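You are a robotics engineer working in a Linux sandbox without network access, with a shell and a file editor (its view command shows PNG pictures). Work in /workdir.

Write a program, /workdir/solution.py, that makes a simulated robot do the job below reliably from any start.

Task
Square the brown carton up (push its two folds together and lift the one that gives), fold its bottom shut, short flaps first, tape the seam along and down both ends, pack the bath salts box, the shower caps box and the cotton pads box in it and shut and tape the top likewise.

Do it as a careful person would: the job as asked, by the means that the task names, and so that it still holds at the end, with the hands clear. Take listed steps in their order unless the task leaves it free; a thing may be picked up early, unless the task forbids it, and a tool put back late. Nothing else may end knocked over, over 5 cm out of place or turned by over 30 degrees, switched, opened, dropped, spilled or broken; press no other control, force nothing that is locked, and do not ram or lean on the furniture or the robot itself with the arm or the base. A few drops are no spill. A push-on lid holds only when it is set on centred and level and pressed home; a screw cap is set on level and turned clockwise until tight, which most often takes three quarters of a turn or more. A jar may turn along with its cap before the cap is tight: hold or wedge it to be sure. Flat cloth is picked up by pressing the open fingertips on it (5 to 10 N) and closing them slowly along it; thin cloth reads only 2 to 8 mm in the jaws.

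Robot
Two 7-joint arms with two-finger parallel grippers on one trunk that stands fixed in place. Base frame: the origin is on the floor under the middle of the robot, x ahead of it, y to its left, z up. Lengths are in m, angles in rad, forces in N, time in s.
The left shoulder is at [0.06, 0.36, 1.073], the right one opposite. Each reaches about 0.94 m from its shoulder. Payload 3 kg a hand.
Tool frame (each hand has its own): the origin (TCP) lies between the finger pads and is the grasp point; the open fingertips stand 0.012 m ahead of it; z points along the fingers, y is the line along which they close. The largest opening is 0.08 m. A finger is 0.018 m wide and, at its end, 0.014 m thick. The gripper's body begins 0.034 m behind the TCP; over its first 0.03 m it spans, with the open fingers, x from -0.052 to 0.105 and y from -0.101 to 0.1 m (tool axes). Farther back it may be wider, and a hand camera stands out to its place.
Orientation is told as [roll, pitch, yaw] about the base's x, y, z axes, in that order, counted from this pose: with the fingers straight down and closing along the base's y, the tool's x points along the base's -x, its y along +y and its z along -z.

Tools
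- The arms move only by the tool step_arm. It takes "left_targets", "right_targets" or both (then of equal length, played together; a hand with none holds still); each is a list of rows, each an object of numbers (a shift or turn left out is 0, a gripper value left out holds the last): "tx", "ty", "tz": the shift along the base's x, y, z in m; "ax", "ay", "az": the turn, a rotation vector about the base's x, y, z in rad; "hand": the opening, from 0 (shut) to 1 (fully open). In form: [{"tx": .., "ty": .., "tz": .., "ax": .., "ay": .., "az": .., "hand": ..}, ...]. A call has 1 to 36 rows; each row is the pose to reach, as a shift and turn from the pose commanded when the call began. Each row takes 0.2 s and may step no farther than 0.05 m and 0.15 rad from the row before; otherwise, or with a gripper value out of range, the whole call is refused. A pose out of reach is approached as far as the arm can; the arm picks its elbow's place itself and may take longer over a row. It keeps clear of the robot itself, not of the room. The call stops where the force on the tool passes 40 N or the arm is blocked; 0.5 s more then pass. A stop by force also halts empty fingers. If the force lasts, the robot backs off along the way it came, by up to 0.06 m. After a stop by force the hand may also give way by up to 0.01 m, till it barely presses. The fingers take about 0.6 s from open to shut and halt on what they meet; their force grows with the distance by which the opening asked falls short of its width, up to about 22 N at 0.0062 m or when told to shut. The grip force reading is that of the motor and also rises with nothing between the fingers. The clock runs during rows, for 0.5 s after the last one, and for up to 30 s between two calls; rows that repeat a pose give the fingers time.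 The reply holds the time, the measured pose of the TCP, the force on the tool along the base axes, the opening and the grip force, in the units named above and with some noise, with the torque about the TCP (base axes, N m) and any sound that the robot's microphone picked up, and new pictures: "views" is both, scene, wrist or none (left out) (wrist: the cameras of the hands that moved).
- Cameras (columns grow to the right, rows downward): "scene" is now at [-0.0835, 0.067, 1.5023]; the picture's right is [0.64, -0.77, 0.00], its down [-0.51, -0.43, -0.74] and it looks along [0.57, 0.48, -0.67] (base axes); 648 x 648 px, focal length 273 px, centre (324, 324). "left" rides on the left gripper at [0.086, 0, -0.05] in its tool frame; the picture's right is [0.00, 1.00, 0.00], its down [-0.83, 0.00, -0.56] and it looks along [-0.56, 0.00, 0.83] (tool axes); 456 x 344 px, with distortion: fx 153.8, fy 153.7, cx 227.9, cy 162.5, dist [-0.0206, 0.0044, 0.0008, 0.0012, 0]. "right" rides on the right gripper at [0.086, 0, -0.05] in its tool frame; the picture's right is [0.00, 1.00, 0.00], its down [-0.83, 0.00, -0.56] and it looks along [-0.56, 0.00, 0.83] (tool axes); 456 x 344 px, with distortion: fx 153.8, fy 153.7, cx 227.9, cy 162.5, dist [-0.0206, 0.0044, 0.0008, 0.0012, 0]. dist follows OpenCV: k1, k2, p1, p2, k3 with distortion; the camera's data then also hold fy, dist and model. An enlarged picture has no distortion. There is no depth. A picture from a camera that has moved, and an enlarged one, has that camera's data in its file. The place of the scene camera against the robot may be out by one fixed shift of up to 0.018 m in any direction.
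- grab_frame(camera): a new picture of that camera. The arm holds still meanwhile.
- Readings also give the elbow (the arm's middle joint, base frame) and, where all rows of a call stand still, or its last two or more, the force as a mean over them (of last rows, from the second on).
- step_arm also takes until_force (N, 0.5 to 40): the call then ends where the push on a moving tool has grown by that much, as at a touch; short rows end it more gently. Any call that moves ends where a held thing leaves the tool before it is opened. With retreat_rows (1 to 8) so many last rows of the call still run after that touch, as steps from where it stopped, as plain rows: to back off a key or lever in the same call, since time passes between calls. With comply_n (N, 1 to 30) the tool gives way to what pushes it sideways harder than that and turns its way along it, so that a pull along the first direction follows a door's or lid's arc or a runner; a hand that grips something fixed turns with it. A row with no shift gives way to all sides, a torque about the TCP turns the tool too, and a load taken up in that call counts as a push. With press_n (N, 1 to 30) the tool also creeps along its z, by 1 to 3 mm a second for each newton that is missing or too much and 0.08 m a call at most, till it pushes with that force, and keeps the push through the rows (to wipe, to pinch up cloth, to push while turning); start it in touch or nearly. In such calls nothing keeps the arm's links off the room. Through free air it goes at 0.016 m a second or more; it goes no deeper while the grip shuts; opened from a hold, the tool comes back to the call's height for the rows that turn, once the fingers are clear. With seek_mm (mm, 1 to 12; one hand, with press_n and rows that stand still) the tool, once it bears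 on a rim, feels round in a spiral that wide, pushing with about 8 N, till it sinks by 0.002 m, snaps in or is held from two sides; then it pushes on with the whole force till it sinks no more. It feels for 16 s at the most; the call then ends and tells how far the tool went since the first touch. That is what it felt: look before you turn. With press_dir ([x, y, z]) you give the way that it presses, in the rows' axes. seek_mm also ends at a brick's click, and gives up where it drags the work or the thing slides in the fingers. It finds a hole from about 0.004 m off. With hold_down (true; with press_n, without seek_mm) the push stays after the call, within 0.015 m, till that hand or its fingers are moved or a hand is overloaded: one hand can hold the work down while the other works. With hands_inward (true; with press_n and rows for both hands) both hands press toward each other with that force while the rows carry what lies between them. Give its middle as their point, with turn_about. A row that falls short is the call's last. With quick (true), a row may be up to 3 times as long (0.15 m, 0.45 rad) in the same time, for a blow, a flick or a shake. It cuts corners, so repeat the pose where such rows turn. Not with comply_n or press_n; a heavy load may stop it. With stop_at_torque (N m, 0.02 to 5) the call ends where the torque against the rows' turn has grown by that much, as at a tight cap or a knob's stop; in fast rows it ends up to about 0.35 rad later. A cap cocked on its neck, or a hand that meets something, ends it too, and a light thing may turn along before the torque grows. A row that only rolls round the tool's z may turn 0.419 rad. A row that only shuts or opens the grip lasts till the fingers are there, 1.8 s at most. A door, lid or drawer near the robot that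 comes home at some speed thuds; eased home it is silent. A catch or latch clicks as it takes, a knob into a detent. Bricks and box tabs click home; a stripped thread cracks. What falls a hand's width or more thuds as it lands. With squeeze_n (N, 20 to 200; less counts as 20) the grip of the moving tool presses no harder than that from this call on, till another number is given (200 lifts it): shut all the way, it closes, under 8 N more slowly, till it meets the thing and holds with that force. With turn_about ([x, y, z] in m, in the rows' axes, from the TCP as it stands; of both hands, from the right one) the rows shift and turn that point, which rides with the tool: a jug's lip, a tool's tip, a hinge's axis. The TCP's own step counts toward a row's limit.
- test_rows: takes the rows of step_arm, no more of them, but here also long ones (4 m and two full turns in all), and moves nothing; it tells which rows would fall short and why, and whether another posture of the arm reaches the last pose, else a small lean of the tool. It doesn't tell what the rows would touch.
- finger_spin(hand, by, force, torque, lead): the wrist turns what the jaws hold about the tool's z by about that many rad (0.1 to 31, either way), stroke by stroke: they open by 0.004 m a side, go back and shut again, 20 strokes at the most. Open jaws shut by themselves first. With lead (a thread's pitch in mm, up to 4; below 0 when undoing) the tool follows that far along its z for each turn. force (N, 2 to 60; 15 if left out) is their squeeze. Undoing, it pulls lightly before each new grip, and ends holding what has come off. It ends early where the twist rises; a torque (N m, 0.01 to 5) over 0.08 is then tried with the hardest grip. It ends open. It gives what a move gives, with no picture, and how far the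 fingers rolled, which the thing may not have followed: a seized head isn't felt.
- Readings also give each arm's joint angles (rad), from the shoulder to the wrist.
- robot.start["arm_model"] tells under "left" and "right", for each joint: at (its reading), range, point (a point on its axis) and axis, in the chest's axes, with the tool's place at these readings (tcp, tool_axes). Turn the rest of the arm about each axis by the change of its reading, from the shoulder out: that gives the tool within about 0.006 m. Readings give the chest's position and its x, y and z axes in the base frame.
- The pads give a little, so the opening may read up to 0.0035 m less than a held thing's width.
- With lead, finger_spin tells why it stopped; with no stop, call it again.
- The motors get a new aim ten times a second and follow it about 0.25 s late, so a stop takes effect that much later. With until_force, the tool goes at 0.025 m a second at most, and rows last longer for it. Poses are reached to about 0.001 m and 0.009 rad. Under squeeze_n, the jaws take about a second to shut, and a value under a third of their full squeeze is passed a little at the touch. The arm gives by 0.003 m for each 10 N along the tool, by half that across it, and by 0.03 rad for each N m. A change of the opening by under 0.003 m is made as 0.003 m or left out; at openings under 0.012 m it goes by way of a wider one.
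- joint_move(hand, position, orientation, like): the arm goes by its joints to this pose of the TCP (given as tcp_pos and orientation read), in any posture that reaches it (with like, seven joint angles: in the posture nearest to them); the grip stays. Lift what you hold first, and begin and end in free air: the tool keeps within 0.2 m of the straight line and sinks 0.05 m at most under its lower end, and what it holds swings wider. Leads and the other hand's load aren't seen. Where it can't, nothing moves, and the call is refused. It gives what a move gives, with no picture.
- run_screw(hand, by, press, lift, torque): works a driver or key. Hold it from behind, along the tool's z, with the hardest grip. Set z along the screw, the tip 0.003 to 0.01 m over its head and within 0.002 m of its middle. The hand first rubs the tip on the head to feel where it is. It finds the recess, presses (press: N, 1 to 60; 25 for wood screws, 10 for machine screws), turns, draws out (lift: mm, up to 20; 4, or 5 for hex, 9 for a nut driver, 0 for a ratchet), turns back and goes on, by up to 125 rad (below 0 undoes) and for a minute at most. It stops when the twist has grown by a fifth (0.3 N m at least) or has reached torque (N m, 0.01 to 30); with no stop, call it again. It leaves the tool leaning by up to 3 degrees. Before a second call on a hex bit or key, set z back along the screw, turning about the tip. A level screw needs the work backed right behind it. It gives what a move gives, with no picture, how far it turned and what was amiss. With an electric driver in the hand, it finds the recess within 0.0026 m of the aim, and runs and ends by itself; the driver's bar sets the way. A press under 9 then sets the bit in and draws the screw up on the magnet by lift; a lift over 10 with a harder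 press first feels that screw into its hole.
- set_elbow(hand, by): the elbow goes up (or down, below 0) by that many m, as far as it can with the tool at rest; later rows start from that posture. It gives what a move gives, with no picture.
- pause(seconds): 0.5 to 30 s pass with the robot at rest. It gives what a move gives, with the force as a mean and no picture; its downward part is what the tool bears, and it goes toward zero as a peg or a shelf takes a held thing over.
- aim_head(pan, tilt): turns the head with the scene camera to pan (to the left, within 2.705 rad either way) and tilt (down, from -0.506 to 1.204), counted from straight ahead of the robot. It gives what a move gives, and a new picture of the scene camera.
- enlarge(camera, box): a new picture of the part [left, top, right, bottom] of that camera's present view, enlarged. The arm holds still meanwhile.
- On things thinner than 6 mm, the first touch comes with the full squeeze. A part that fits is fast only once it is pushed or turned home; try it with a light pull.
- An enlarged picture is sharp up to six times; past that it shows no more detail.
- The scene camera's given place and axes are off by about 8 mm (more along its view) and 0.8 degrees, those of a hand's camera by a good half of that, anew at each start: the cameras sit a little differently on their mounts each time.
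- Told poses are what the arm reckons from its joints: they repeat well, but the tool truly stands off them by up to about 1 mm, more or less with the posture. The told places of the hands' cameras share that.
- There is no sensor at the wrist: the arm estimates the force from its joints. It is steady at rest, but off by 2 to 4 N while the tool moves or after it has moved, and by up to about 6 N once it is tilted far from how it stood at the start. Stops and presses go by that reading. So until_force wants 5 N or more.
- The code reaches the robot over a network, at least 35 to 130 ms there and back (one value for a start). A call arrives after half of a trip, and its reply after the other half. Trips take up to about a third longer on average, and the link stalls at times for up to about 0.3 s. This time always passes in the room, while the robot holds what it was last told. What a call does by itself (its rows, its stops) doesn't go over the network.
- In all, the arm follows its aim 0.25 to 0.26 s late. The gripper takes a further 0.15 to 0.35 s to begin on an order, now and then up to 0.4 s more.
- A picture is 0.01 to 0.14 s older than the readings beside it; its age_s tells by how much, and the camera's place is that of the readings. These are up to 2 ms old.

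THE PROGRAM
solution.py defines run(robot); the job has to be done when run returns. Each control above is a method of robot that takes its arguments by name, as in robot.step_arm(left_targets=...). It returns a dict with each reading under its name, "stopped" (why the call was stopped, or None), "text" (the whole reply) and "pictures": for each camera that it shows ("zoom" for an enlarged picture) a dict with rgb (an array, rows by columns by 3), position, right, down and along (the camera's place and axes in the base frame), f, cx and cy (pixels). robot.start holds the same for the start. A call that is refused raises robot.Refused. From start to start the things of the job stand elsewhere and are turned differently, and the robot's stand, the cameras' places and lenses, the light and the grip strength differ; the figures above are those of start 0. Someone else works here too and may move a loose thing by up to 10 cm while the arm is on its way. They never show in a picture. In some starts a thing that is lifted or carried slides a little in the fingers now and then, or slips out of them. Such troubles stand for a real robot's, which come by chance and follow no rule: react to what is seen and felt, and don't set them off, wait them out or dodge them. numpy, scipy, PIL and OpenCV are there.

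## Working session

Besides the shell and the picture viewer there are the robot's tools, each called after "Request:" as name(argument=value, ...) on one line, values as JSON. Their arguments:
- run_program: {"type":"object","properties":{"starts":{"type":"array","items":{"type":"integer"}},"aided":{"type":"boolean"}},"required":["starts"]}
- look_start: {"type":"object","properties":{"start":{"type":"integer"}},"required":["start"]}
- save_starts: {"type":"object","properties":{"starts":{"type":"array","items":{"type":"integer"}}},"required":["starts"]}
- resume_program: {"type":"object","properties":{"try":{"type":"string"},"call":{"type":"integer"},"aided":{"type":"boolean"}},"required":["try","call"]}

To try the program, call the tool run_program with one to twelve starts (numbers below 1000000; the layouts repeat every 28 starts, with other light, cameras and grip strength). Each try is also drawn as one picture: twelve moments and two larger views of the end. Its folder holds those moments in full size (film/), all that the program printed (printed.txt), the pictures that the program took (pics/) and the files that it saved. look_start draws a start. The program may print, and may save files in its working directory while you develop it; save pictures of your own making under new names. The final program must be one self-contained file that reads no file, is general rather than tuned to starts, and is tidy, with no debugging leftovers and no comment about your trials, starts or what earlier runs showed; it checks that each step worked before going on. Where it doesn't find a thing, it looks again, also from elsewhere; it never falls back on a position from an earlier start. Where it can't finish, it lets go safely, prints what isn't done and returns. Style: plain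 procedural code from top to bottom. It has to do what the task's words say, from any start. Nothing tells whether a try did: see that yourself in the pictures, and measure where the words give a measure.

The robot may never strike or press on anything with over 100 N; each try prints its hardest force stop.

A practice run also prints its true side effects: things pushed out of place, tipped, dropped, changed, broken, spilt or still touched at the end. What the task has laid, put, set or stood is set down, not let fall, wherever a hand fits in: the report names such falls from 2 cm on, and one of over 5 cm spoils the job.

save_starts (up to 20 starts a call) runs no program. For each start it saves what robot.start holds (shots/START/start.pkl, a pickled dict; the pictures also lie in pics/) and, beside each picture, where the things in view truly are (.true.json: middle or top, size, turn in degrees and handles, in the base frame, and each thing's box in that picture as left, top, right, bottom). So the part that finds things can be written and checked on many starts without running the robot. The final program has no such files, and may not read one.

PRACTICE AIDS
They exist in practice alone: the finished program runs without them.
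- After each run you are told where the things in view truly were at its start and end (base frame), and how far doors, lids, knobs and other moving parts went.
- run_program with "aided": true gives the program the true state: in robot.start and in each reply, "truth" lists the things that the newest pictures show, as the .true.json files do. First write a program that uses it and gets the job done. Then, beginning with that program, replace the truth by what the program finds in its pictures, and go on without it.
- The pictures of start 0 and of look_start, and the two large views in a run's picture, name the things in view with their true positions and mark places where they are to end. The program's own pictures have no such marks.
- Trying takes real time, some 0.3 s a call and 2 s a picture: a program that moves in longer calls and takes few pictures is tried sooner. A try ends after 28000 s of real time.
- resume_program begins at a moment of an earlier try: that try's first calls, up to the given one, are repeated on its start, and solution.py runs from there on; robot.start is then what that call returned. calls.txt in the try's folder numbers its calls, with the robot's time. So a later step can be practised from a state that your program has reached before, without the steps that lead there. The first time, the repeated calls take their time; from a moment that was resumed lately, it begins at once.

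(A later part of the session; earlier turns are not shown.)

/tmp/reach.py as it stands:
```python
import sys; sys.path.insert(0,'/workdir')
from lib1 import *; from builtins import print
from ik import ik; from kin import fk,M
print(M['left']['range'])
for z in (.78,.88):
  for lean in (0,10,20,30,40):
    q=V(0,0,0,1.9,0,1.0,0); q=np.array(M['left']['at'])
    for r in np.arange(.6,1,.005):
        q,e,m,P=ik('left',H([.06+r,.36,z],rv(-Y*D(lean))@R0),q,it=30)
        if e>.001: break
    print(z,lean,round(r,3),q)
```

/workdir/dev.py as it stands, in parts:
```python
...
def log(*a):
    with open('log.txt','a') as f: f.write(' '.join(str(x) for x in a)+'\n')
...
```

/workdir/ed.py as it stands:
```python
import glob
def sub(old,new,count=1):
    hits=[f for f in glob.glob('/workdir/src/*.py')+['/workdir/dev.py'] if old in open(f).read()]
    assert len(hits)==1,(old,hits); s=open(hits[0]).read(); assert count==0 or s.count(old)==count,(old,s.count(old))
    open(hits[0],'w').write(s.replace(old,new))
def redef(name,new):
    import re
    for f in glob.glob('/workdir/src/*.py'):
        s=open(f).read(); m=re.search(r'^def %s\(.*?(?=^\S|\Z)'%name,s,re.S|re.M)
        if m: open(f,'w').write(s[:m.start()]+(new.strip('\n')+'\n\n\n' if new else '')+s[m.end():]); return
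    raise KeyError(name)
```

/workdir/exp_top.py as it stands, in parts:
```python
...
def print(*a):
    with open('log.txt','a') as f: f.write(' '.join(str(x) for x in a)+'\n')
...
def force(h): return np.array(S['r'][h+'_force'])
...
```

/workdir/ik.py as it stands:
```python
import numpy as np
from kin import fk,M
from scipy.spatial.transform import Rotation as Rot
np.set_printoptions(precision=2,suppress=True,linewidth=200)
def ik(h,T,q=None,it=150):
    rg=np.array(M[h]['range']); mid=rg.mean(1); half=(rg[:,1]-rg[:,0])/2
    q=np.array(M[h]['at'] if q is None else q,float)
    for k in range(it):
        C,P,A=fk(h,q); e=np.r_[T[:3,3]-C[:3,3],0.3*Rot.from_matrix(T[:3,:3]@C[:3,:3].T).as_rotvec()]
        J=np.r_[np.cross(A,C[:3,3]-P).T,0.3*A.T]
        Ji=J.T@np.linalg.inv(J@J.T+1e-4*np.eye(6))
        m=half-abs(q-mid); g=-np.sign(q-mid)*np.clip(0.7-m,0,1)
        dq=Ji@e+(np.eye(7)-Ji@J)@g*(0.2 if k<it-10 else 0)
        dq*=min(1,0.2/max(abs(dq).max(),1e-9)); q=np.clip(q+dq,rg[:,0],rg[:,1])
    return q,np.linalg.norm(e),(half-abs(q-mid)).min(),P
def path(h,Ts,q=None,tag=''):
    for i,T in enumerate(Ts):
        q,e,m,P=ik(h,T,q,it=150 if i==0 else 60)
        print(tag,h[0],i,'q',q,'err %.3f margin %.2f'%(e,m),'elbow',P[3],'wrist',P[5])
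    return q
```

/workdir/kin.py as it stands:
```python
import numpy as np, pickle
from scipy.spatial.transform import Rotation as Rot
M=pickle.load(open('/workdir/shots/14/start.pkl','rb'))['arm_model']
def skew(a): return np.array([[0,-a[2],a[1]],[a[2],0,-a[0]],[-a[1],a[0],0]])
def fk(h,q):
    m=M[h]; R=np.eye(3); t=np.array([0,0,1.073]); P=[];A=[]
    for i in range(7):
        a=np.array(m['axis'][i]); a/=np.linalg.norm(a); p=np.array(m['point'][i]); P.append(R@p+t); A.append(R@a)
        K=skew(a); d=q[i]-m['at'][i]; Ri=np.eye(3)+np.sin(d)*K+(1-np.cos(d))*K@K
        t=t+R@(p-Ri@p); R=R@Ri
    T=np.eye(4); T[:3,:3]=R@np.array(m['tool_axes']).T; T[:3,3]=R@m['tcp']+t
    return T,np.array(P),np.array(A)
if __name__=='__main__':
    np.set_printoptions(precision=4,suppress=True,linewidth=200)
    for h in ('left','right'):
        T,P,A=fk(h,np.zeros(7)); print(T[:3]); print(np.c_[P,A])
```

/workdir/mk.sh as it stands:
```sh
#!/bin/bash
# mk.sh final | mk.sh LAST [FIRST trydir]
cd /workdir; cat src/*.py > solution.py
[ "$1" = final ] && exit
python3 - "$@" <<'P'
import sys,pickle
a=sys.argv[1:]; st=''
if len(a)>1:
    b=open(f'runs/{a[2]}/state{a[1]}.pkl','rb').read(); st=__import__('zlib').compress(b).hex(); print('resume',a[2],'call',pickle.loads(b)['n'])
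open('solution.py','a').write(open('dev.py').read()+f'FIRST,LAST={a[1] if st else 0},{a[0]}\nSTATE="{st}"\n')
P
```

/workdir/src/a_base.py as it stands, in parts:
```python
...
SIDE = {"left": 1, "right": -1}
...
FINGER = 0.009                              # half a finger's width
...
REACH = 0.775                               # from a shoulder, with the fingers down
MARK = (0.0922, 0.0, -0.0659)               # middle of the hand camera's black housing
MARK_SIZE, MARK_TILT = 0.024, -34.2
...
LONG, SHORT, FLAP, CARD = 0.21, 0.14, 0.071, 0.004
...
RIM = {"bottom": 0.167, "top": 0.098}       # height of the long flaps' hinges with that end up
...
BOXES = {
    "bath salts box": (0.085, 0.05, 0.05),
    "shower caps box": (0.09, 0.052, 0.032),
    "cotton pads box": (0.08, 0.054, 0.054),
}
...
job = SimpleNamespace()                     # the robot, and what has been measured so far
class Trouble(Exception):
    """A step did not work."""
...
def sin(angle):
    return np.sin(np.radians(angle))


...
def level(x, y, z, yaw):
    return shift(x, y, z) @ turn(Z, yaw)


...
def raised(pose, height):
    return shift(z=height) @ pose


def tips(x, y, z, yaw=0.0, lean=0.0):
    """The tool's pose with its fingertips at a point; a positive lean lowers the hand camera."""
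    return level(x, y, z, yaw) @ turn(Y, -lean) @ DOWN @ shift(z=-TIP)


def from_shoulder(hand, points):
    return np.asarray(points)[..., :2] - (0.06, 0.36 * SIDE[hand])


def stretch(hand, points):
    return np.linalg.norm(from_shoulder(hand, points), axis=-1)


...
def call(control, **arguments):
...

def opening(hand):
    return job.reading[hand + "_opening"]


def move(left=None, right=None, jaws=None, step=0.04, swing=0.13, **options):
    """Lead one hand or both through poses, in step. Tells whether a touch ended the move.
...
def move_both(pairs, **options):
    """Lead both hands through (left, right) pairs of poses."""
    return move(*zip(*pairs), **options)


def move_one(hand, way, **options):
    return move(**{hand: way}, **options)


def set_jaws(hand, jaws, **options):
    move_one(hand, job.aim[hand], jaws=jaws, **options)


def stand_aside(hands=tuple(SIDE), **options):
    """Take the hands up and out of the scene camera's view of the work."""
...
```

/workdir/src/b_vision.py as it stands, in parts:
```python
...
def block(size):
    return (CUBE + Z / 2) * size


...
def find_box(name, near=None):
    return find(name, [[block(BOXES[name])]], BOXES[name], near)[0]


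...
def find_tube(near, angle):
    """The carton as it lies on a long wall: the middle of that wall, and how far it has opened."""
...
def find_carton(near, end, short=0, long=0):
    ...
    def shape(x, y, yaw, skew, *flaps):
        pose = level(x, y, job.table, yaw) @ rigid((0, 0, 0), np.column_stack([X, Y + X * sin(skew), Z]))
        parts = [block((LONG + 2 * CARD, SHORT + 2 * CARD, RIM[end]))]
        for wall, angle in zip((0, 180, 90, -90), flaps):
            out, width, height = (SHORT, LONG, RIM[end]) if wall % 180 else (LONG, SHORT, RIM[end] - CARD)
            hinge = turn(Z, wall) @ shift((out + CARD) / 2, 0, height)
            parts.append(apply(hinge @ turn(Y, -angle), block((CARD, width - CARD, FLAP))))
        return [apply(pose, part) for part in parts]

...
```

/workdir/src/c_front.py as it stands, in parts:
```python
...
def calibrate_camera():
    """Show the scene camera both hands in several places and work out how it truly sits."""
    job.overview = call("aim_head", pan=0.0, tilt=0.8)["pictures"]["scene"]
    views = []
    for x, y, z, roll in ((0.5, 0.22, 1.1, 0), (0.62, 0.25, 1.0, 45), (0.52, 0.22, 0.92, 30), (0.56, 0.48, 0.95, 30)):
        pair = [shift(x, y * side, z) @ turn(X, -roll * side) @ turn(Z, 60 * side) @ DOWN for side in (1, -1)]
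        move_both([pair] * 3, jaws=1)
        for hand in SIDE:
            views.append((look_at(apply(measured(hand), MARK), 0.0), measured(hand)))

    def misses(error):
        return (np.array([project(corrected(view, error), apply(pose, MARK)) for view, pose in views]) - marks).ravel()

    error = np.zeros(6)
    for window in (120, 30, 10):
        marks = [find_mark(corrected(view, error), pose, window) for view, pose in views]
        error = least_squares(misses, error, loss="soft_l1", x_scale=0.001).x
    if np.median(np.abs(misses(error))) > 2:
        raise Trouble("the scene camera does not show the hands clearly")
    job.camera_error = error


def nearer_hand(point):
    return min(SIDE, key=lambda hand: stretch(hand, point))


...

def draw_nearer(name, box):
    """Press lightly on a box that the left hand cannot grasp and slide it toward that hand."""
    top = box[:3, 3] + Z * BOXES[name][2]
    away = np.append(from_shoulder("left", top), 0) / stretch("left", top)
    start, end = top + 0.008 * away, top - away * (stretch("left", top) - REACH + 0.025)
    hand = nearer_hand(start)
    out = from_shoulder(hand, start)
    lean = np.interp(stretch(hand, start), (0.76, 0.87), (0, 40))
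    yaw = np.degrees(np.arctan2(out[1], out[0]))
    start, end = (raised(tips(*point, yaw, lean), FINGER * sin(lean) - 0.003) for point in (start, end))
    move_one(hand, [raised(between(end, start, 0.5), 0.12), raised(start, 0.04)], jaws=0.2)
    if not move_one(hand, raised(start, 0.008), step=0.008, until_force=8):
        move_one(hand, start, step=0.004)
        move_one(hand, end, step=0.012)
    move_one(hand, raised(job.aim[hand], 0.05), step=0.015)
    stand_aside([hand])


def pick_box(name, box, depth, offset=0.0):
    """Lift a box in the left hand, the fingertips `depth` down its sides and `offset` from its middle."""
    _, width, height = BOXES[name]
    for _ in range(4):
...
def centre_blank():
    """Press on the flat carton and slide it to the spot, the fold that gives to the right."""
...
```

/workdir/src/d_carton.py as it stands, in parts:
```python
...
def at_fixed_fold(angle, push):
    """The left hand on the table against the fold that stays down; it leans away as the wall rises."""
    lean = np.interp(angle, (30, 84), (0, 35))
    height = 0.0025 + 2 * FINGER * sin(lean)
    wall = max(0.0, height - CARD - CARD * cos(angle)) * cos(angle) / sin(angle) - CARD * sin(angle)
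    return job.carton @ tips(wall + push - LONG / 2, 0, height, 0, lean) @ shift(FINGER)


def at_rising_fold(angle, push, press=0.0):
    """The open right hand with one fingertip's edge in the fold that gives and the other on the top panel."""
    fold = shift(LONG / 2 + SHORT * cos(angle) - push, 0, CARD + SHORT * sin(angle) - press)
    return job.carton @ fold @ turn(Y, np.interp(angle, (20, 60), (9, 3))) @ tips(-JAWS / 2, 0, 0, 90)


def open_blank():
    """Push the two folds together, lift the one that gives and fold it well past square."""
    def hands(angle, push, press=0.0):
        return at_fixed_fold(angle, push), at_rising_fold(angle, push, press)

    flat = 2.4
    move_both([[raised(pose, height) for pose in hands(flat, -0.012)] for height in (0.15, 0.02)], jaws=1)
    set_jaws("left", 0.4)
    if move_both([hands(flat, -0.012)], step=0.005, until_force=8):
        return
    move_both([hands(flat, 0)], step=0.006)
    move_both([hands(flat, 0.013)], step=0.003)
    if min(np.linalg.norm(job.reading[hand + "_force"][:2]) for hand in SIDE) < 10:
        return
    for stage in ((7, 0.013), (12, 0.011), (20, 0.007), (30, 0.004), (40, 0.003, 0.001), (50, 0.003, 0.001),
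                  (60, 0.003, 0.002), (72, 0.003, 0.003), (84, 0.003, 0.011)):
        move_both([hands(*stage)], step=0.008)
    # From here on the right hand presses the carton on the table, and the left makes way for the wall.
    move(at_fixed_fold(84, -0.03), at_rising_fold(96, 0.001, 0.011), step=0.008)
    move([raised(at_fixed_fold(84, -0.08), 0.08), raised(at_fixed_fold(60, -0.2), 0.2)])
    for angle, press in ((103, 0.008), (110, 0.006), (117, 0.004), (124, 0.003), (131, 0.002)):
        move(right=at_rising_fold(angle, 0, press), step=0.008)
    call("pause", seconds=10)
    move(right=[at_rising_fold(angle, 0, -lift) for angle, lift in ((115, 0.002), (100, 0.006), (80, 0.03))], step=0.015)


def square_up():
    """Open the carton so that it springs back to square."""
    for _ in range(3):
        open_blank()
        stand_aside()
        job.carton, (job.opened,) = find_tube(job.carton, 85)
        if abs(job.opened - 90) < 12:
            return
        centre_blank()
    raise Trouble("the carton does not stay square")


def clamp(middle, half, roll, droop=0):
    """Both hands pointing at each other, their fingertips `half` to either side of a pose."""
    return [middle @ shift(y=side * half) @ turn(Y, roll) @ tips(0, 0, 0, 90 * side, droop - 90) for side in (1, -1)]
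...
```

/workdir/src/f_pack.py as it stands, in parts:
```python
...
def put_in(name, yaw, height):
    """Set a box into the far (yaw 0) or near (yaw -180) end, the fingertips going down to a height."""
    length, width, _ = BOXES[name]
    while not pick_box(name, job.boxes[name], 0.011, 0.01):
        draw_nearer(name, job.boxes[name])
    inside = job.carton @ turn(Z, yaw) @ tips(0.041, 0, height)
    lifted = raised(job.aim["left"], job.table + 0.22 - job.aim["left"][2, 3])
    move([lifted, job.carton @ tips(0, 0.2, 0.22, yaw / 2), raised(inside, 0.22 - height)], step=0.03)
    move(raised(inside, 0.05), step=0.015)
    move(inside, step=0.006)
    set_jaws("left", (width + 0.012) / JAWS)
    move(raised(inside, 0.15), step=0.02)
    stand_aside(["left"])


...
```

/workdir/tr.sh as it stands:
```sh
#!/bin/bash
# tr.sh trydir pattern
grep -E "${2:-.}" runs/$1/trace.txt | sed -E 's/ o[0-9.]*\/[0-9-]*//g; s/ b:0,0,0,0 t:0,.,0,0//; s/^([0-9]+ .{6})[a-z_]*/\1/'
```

```bash
cd /workdir && cat > /tmp/re.py <<'E'
import glob,sys
sys.path.insert(0,'/workdir')
from ik import ik; from kin import fk,M
exec(''.join(open(f).read() for f in sorted(glob.glob('/workdir/src/*.py'))))
for z in (.77,.82):
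  for lean in (0,20,30,40,50,60,70):
    q=np.array(M['left']['at']); 
    for k in range(31): q,e,m,P=ik('left',level(.06,.36,0,-20)@tips(.6,0,.9,-6*k,-lean*k/30),q,it=13)
    for r in np.arange(.6,1.1,.005):
        q,e,m,P=ik('left',level(.06,.36,0,-20)@tips(r,0,z,-180,-lean),q,it=20)
        if r>.62 and(e>.001 or q[3]<.47): break
    print(z,lean,round(r-.005,3),q.round(2))
E
cd /workdir; mv /tmp/re.py /tmp/reach.py; python3 /tmp/reach.py; sed -n '/== 3/,$p' runs/044_start15/log.txt | cut -c1-200; ./tr.sh 044_start15 draw_n; ./tr.sh 044_start4 draw_n
```

```text
0.77 0 0.8 [ 0.3   1.43  0.16  0.48 -0.17  1.23 -3.11]
0.77 20 0.865 [ 0.31  1.44  0.1   0.56 -0.12  0.79 -3.11]
0.77 30 0.885 [ 0.32  1.52  0.08  0.49 -0.11  0.6  -3.11]
0.77 40 0.9 [ 0.33  1.54  0.06  0.54 -0.09  0.36 -3.11]
0.77 50 0.905 [ 0.33  1.59  0.03  0.56 -0.07  0.12 -3.11]
0.77 60 0.62 [-0.71  1.09  0.94  2.12 -2.86  0.7  -0.99]
0.77 70 0.62 [ 1.51  1.25 -0.98  2.17 -2.86  0.85  0.99]
0.82 0 0.805 [ 0.29  1.34  0.19  0.52 -0.19  1.29 -3.1 ]
0.82 20 0.87 [ 0.31  1.42  0.15  0.48 -0.17  0.9  -3.11]
0.82 30 0.895 [ 0.31  1.43  0.12  0.53 -0.15  0.66 -3.1 ]
0.82 40 0.91 [ 0.32  1.52  0.11  0.47 -0.15  0.46 -3.1 ]
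0.82 50 0.92 [ 0.33  1.52  0.04  0.55 -0.08  0.2  -3.11]
0.82 60 0.62 [-0.87  1.14  1.1   2.18 -2.86  0.69 -1.22]
0.82 70 0.62 [ 0.8   0.58 -0.42  2.24 -2.86  0.85  0.23]
== 3 move the boxes aside @24 t27
26 bath s (761,216) 43 q0.70 err(4,1) -0.2 z-0.6
28 shower (695,49) 38 q0.67 err(4,0) -0.5 z-0.6
30 cotton (872,-5) 110 q0.75 err(5,1) 0.3 z-0.6
32 shower (694,49) 38 q0.67 err(3,0) -0.9 z-0.6
42 shower (670,403) 1 q0.65 err(4,2) 1.1 z-0.6
44 bath s (761,216) 43 q0.71 err(4,1) -0.1 z-0.6
54 bath s (709,302) 1 q0.63 err(3,2) 0.9 z-0.6
62 cotton (925,62) 109 q0.74 err(5,1) -0.1 z-0.6
   [63] left hand out of reach, approached as far as the arm can: row 14 (row 14: the arm is stretched; short by 0.007 m and 0.0 rad)
FAIL @63 Trouble('a pose is out of reach') [('make_room', 632), ('draw_nearer', 578), ('move_one', 197), ('move', 182)] w178 b:0,0,0,0 t:0,-,0,0 [0.3, 1.477, 0.106, 0.476, -0.14, 0.497, 0.04] [0.276, 
55 draw_n:578 L(560,380,1095) f(-1,0,1) R(872,-12,849) f(0,1,0) w178
56 draw_n:579 L(560,380,1095) f(-1,1,2) R(872,-12,817) f(0,0,2) w178
57 draw_n:580 L(560,380,1095) f(-1,0,2) R(872,-12,809) f(2,0,1) w178
58 draw_n:581 L(560,380,1095) f(-2,1,1) R(737,49,809) f(1,1,0) w178
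59 draw_n:582 L(561,380,1095) f(-1,0,1) R(737,49,858) f(0,0,0) w178
63 draw_n:578 L(920,64,852) f(-1,1,-1) R(560,-381,1095) f(0,0,1) w178
55 draw_n:578 L(548,307,1084) f(1,-1,0) R(852,-224,837) f(2,0,1) w178
56 draw_n:579 L(548,307,1084) f(0,-1,0) R(853,-224,805) f(0,2,3) w178
57 draw_n:580 L(548,307,1084) f(1,-1,0) R(853,-224,800) f(1,1,6) w178
58 draw_n:581 L(548,307,1084) f(1,-1,1) R(662,-84,800) f(2,-2,4) w178
59 draw_n:582 L(548,307,1084) f(1,-1,1) R(660,-84,847) f(0,0,-1) w178
```

```bash
cd /workdir && awk '$1>=94 && $1<=172' runs/044_start14/trace.txt | grep -v stand_aside | sed -E 's/ t:.*//; s/^([0-9]+ .{6})[a-z_]*:[0-9]*/\1/; s/ o(79|80)[0-9.]*\/[0-9-]*//g' | awk '{ if ($3==p3) {$3="";$4=""} else p3=$3; print }' | cut -c1-130
```

```text
94 stand_ L(632,122,907) f(-1,1,0) o27.7/0 R(634,-172,907) f(4,-3,0) o28.1/0 w91 b:0,0,0,0
95 stand_ L(632,111,847) f(-2,2,2) o27.7/0 R(634,-162,847) f(5,-5,-1) o28.1/0 w91 b:0,0,0,0
96 stand_ L(633,95,847) f(-4,14,2) o27.7/0 R(635,-146,847) f(4,-15,0) o28.1/1 w90 b:0,0,0,0
97 stand_ L(673,120,864) f(-3,14,1) o27.7/0 R(673,-121,864) f(5,-14,-1) o28.1/0 w90 b:0,0,0,0
98 stand_ L(673,120,850) f(-3,14,3) o27.7/0 R(673,-120,850) f(5,-14,0) o28.1/0 w90 b:0,0,0,0
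99 stand_ L(672,212,890) f(-2,-2,1) o27.7/0 R(672,-212,891) f(5,-3,-1) o28.1/0 w90 b:0,0,0,0
102 fold_s L(631,179,956) f(0,1,-1) R(638,-181,956) f(2,0,-1) w90 b:0,0,0,0
103 fold_s L(632,119,871) f(0,-3,4) R(636,-121,872) f(2,2,3) w90 b:148,143,0,0
104 fold_s L(632,120,871) f(-1,-2,4) R(637,-122,871) f(2,2,1) w90 b:149,144,0,0
105 fold_s L(631,122,1006) f(0,-1,0) R(636,-123,1006) f(2,0,-1) w90 b:90,87,0,0
108 swivel L(707,-3,994) f(-1,0,2) o48.0/0 R(500,-380,1084) f(0,0,0) w90 b:90,87,0,0
109 swivel L(707,-3,953) f(0,0,1) o48.0/0 R(500,-380,1083) f(0,0,0) w90 b:90,87,0,0
110 swivel   o3.5/23 R(500,-380,1083) f(0,1,0) w91 b:90,87,0,0
111 swivel L(630,72,953) f(0,0,0) o3.5/23 R(500,-380,1083) f(0,0,1) w93 b:90,87,0,0
112 swivel   o40.6/0 R(500,-380,1083) f(0,0,1) w93 b:90,87,0,0
113 swivel L(630,72,1034) f(-2,0,1) o40.6/0 R(500,-380,1083) f(1,-1,0) w93 b:90,87,0,0
116 reach_ L(632,103,948) f(0,1,2) R(633,-99,948) f(1,0,-1) w93 b:90,87,0,0
117 push_l L(633,43,918) f(2,-4,11) R(633,-39,919) f(5,2,10) w93 b:90,89,83,85
118 fold_l L(633,43,917) f(1,-4,10) R(633,-39,918) f(6,2,8) w93 b:90,89,86,87
119 fold_l L(632,106,1012) f(-2,0,0) R(633,-101,1012) f(2,-1,1) w93 b:89,88,49,49
123 pick_g L(500,379,1083) f(-2,0,-1) R(763,-531,897) f(1,0,1) o44.1/0 w93 b:89,88,49,49
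125 pick_g L(500,380,1083) f(-2,0,0) R(738,-477,807) f(0,0,0) o44.1/0 w93 b:89,88,49,49
126 pick_g L(501,379,1083) f(-2,0,0) R(738,-477,756) f(0,-1,0) o44.1/0 w93 b:89,88,49,49
127 pick_g   R(738,-477,756) f(0,-1,0) o28.1/0 w93 b:89,88,49,49
128 pick_g   R(747,-473,757) f(1,0,0) o28.1/0 w93 b:89,88,49,49
129 pick_g   R(747,-473,757) f(0,0,1) o21.8/23 w93 b:89,88,49,49
130 pick_g   R(747,-473,786) f(2,0,-5) o21.8/23 w93 b:89,88,49,49
131 lay_st   R(687,-204,1094) f(4,-2,-4) o21.8/23 w93 b:89,88,49,49
132 lay_st   R(686,6,1157) f(5,-3,-5) o21.8/23 w93 b:89,88,49,49
134 lay_st L(500,379,1083) f(-2,-1,0) R(799,6,1150) f(4,-2,-5) o21.8/23 w93 b:89,88,49,49
135 lay_st L(562,1,971) f(-1,0,0) R(800,6,1150) f(4,-2,-5) o21.8/23 w93 b:89,88,49,49
136 lay_st L(564,-1,912) f(-2,1,22) o78.4/0 R(799,6,1150) f(4,-3,-5) o21.8/23 w93 b:90,88,90,90
137 roll_t   o78.4/0 R(796,6,1031) f(5,-3,-4) o21.8/23 w93 b:90,88,90,90
138 roll_t   o78.4/0 R(780,6,1030) f(7,-3,-6) o21.8/23 w93 b:90,88,90,90
139 roll_t   o78.4/0 R(777,6,1031) f(8,-3,-7) o22.2/23 w93 b:90,88,90,90
140 roll_t   o78.4/0 R(773,5,1031) f(9,-2,-6) o22.2/23 w93 b:90,88,90,90
141 roll_t   o78.4/0 R(773,5,1058) f(9,-4,-6) o22.2/23 w93 b:90,88,90,90
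142 roll_t   o78.4/0 R(768,6,1090) f(6,-2,-6) o21.8/23 w93 b:90,88,90,90
143 roll_t   o78.4/0 R(741,6,1083) f(8,-3,2) o21.8/24 w93 b:90,88,90,90
144 lay_st L(563,1,962) f(0,0,0) R(741,7,1083) f(5,-3,3) o21.8/23 w93 b:90,88,90,90
145 lay_st L(562,202,961) f(-1,0,-1) R(741,7,1083) f(3,-2,4) o21.8/23 w93 b:90,88,90,90
146 roll_t L(562,201,962) f(-1,0,-1) R(596,6,1086) f(5,-3,4) o21.8/23 w93 b:90,88,90,90
147 lay_st L(672,58,935) f(-1,1,0) o48.0/0 R(596,6,1086) f(4,-3,2) o21.8/23 w93 b:90,88,90,90
148 lay_st L(672,58,915) f(-5,2,16) o47.6/0 R(596,5,1086) f(4,-4,1) o21.8/23 w93 b:90,88,90,90
149 roll_t   o47.6/0 R(532,5,1086) f(5,-2,2) o21.8/23 w93 b:90,88,90,90
150 roll_t   o47.6/0 R(335,4,934) f(4,-2,-4) o21.8/23 w93 b:90,88,90,90
151 roll_t L(674,59,915) f(1,0,15) o47.6/0 R(344,5,934) f(-4,-3,-5) o21.8/23 w93 b:90,88,90,90
152 roll_t   o47.6/0 R(344,4,908) f(-1,-1,-5) o22.2/22 w93 b:90,88,90,90
153 roll_t   o47.6/0 R(445,4,1021) f(0,-3,-5) o22.2/23 w93 b:90,88,90,90
154 roll_t   o47.6/0 R(421,4,1121) f(4,-2,-6) o22.2/24 w93 b:90,88,90,90
155 lay_st L(672,107,985) f(-1,1,2) o48.0/0 R(421,4,1121) f(4,-1,-6) o22.2/23 w93 b:90,88,90,90
157 lay_st L(500,379,1083) f(-2,0,1) o48.0/0 R(557,-215,1161) f(6,-2,-6) o22.2/23 w93 b:90,88,90,90
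158 put_gu   o48.0/0 R(742,-474,957) f(1,1,-3) o21.8/23 w93 b:90,88,90,90
159 put_gu   o48.0/0 R(742,-475,782) f(1,1,-3) o21.8/23 w93 b:90,88,90,90
160 put_gu   o48.0/0 R(742,-475,758) f(1,0,1) o21.8/23 w93 b:90,88,90,90
161 put_gu   o48.0/0 R(742,-475,757) f(1,0,0) o44.1/0 w93 b:90,88,90,90
162 put_gu   o48.0/0 R(736,-477,858) f(1,1,-1) o44.1/0 w93 b:90,88,90,90
165 turn_o L(632,110,865) f(-3,0,1) R(639,-104,866) f(4,-2,0) w93 b:90,88,90,90
166 turn_o L(633,90,836) f(-5,16,2) R(639,-84,836) f(5,-16,0) w93 b:90,88,90,90
167 turn_o L(631,87,891) f(-4,14,-1) R(631,-87,893) f(4,-17,-2) w93 b:90,88,90,90
168 turn_o L(632,86,893) f(-3,14,0) R(632,-88,893) f(4,-15,-2) w93 b:90,88,90,90
169 turn_o L(632,86,829) f(-3,15,1) R(632,-87,829) f(6,-15,-3) w93 b:90,88,90,90
170 turn_o L(632,86,803) f(-2,3,-1) R(633,-88,802) f(4,-3,-1) w93 b:90,88,90,90
171 turn_o L(630,151,940) f(-3,0,0) R(630,-151,940) f(6,-2,-2) w93 b:90,88,90,90
```

```bash
cd /workdir && python3 - <<'E'
from ed import *
redef('open_blank','''
def open_blank(flat):
    """Push the two folds together, lift the one that gives and fold it well past square."""
    def hands(angle, push, press=0.0):
        return at_fixed_fold(angle, push), at_rising_fold(angle, push, press)

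    def squeeze():
        return (force("right") - force("left")) @ job.carton[:3, 0] / 2

    move_both([[raised(pose, height) for pose in hands(flat, -0.012)] for height in (0.15, 0.06)], jaws=1)
    set_jaws("left", 0.4)
    if move_both([hands(flat, -0.012)], step=0.005, until_force=8):
        return False
    move_both([hands(flat, -0.012), hands(flat, 0.014)], step=0.004)
    if squeeze() < 12:
        return False
    lifting = [hands(*stage) for stage in ((flat, 0.014), (7, 0.013), (12, 0.011), (20, 0.007), (30, 0.004), (40, 0.003))]
    move_both(lifting, step=0.006)
    if squeeze() > 14:                      # it has risen as one stiff board
        move_both([*lifting[::-1], hands(flat, -0.012)], step=0.008)
        return False
    move_both([hands(angle, 0.003, press) for angle, press in ((50, 0.001), (60, 0.002), (72, 0.003), (84, 0.011))],
              step=0.008)
    # From here on the right hand presses the carton on the table, and the left makes way for the wall.
    move(at_fixed_fold(84, -0.03), at_rising_fold(96, 0.001, 0.011), step=0.008)
    move([raised(at_fixed_fold(84, -0.08), 0.08), raised(at_fixed_fold(60, -0.2), 0.2)])
    move(right=[at_rising_fold(angle, 0, press) for angle, press in np.linspace((103, 0.008), (131, 0.002), 5)], step=0.008)
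    call("pause", seconds=10)
    move(right=[at_rising_fold(angle, 0, -lift) for angle, lift in ((115, 0.002), (100, 0.006), (80, 0.03))], step=0.015)
    return True
''')
redef('square_up','''
def square_up():
    """Open the carton so far that it springs back to square."""
    for flat in (2.4, 2.9, 2.0, 2.4):
        opened = open_blank(flat)
        stand_aside()
        if not opened:
            centre_blank()
            continue
        job.carton, (job.opened,) = find_tube(job.carton, 85)
        if abs(job.opened - 90) < 12:
            return
    raise Trouble("the carton does not stay square")
''')
sub('''def opening(hand):''','''def force(hand):
    return np.array(job.reading[hand + "_force"])


def opening(hand):''')
sub("((0.5, 0.22, 1.1, 0), (0.62, 0.25, 1.0, 45), (0.52, 0.22, 0.92, 30), (0.56, 0.48, 0.95, 30)):",
    "((0.48, 0.22, 1.12, 0), (0.62, 0.25, 0.98, 45), (0.5, 0.22, 0.88, 30),\n                          (0.68, 0.22, 0.87, 0), (0.68, 0.48, 0.87, 0), (0.5, 0.5, 0.88, 30)):")
sub("        parts = [block((LONG + 2 * CARD, SHORT + 2 * CARD, RIM[end]))]",
    "        parts = [block((LONG, SHORT + 2 * CARD, RIM[end])),\n                 block((LONG + 2 * CARD, SHORT, RIM[end] - 2 * CARD)) + CARD * Z]")
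redef('draw_nearer','''
def draw_nearer(name, box):
    """Press lightly on a box that the left hand cannot grasp and slide it toward that hand."""
    top = box[:3, 3] + Z * BOXES[name][2]
    away = np.append(from_shoulder("left", top), 0) / stretch("left", top)
    start, end = top + 0.008 * away, top - away * (stretch("left", top) - REACH + 0.025)
    hand = nearer_hand(start)
    out = np.append(from_shoulder(hand, start), 0) / stretch(hand, start)
    start -= out * max(0.0, stretch(hand, start) - FAR_REACH)
    lean = np.interp(stretch(hand, start), (0.76, FAR_REACH), (0, 45))
    yaw = np.degrees(np.arctan2(out[1], out[0])) - 170 * SIDE[hand]     # the hand camera away from the table
    start, end = (raised(tips(*point, yaw, -lean), FINGER * sin(lean) - 0.003) for point in (start, end))
    halfway = tips(*end[:2, 3], job.table + 0.22, yaw / 2)
    move_one(hand, [halfway, raised(start, 0.04)], jaws=0.2)
    if not move_one(hand, raised(start, 0.008), step=0.008, until_force=8):
        move_one(hand, start, step=0.004)
        move_one(hand, end, step=0.012)
    move_one(hand, raised(job.aim[hand], 0.05), step=0.015)
    move_one(hand, halfway)
    stand_aside([hand])
''')
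sub("MARK = (0.0922","FAR_REACH = 0.9                             # with the fingers leaning outward\nMARK = (0.0922")
sub('''    length, width, _ = BOXES[name]
    while not pick_box(name, job.boxes[name], 0.011, 0.01):
        draw_nearer(name, job.boxes[name])
''','''    width = BOXES[name][1]
    for _ in range(3):
        if pick_box(name, job.boxes[name], 0.011, 0.01):
            break
        draw_nearer(name, job.boxes[name])
        job.boxes[name] = find_box(name)
    else:
        raise Trouble(f"the {name} is out of reach")
''')
E
cat > rep.sh <<'E'
#!/bin/bash
# rep.sh NNN : short report of a run
for d in runs/$1_*; do echo "## $d $(grep -h '^spot' $d/log.txt | cut -d' ' -f2,3) rips $(grep -o rip $d/log.txt | wc -l)"; grep -E "^   \[" $d/log.txt | grep -vE "\] (heard: (rip|snap)(, (rip|snap))*|touch)$" | cut -c1-190 | head -6; grep -E "END|FAIL" $d/log.txt | sed -E 's/ \(the readings.*measured one//; s/\[-?[0-9.]+, -?[0-9.]+, .*//' | cut -c1-260; done
E
chmod +x rep.sh; ./mk.sh 14
```

```text
(no output)
```

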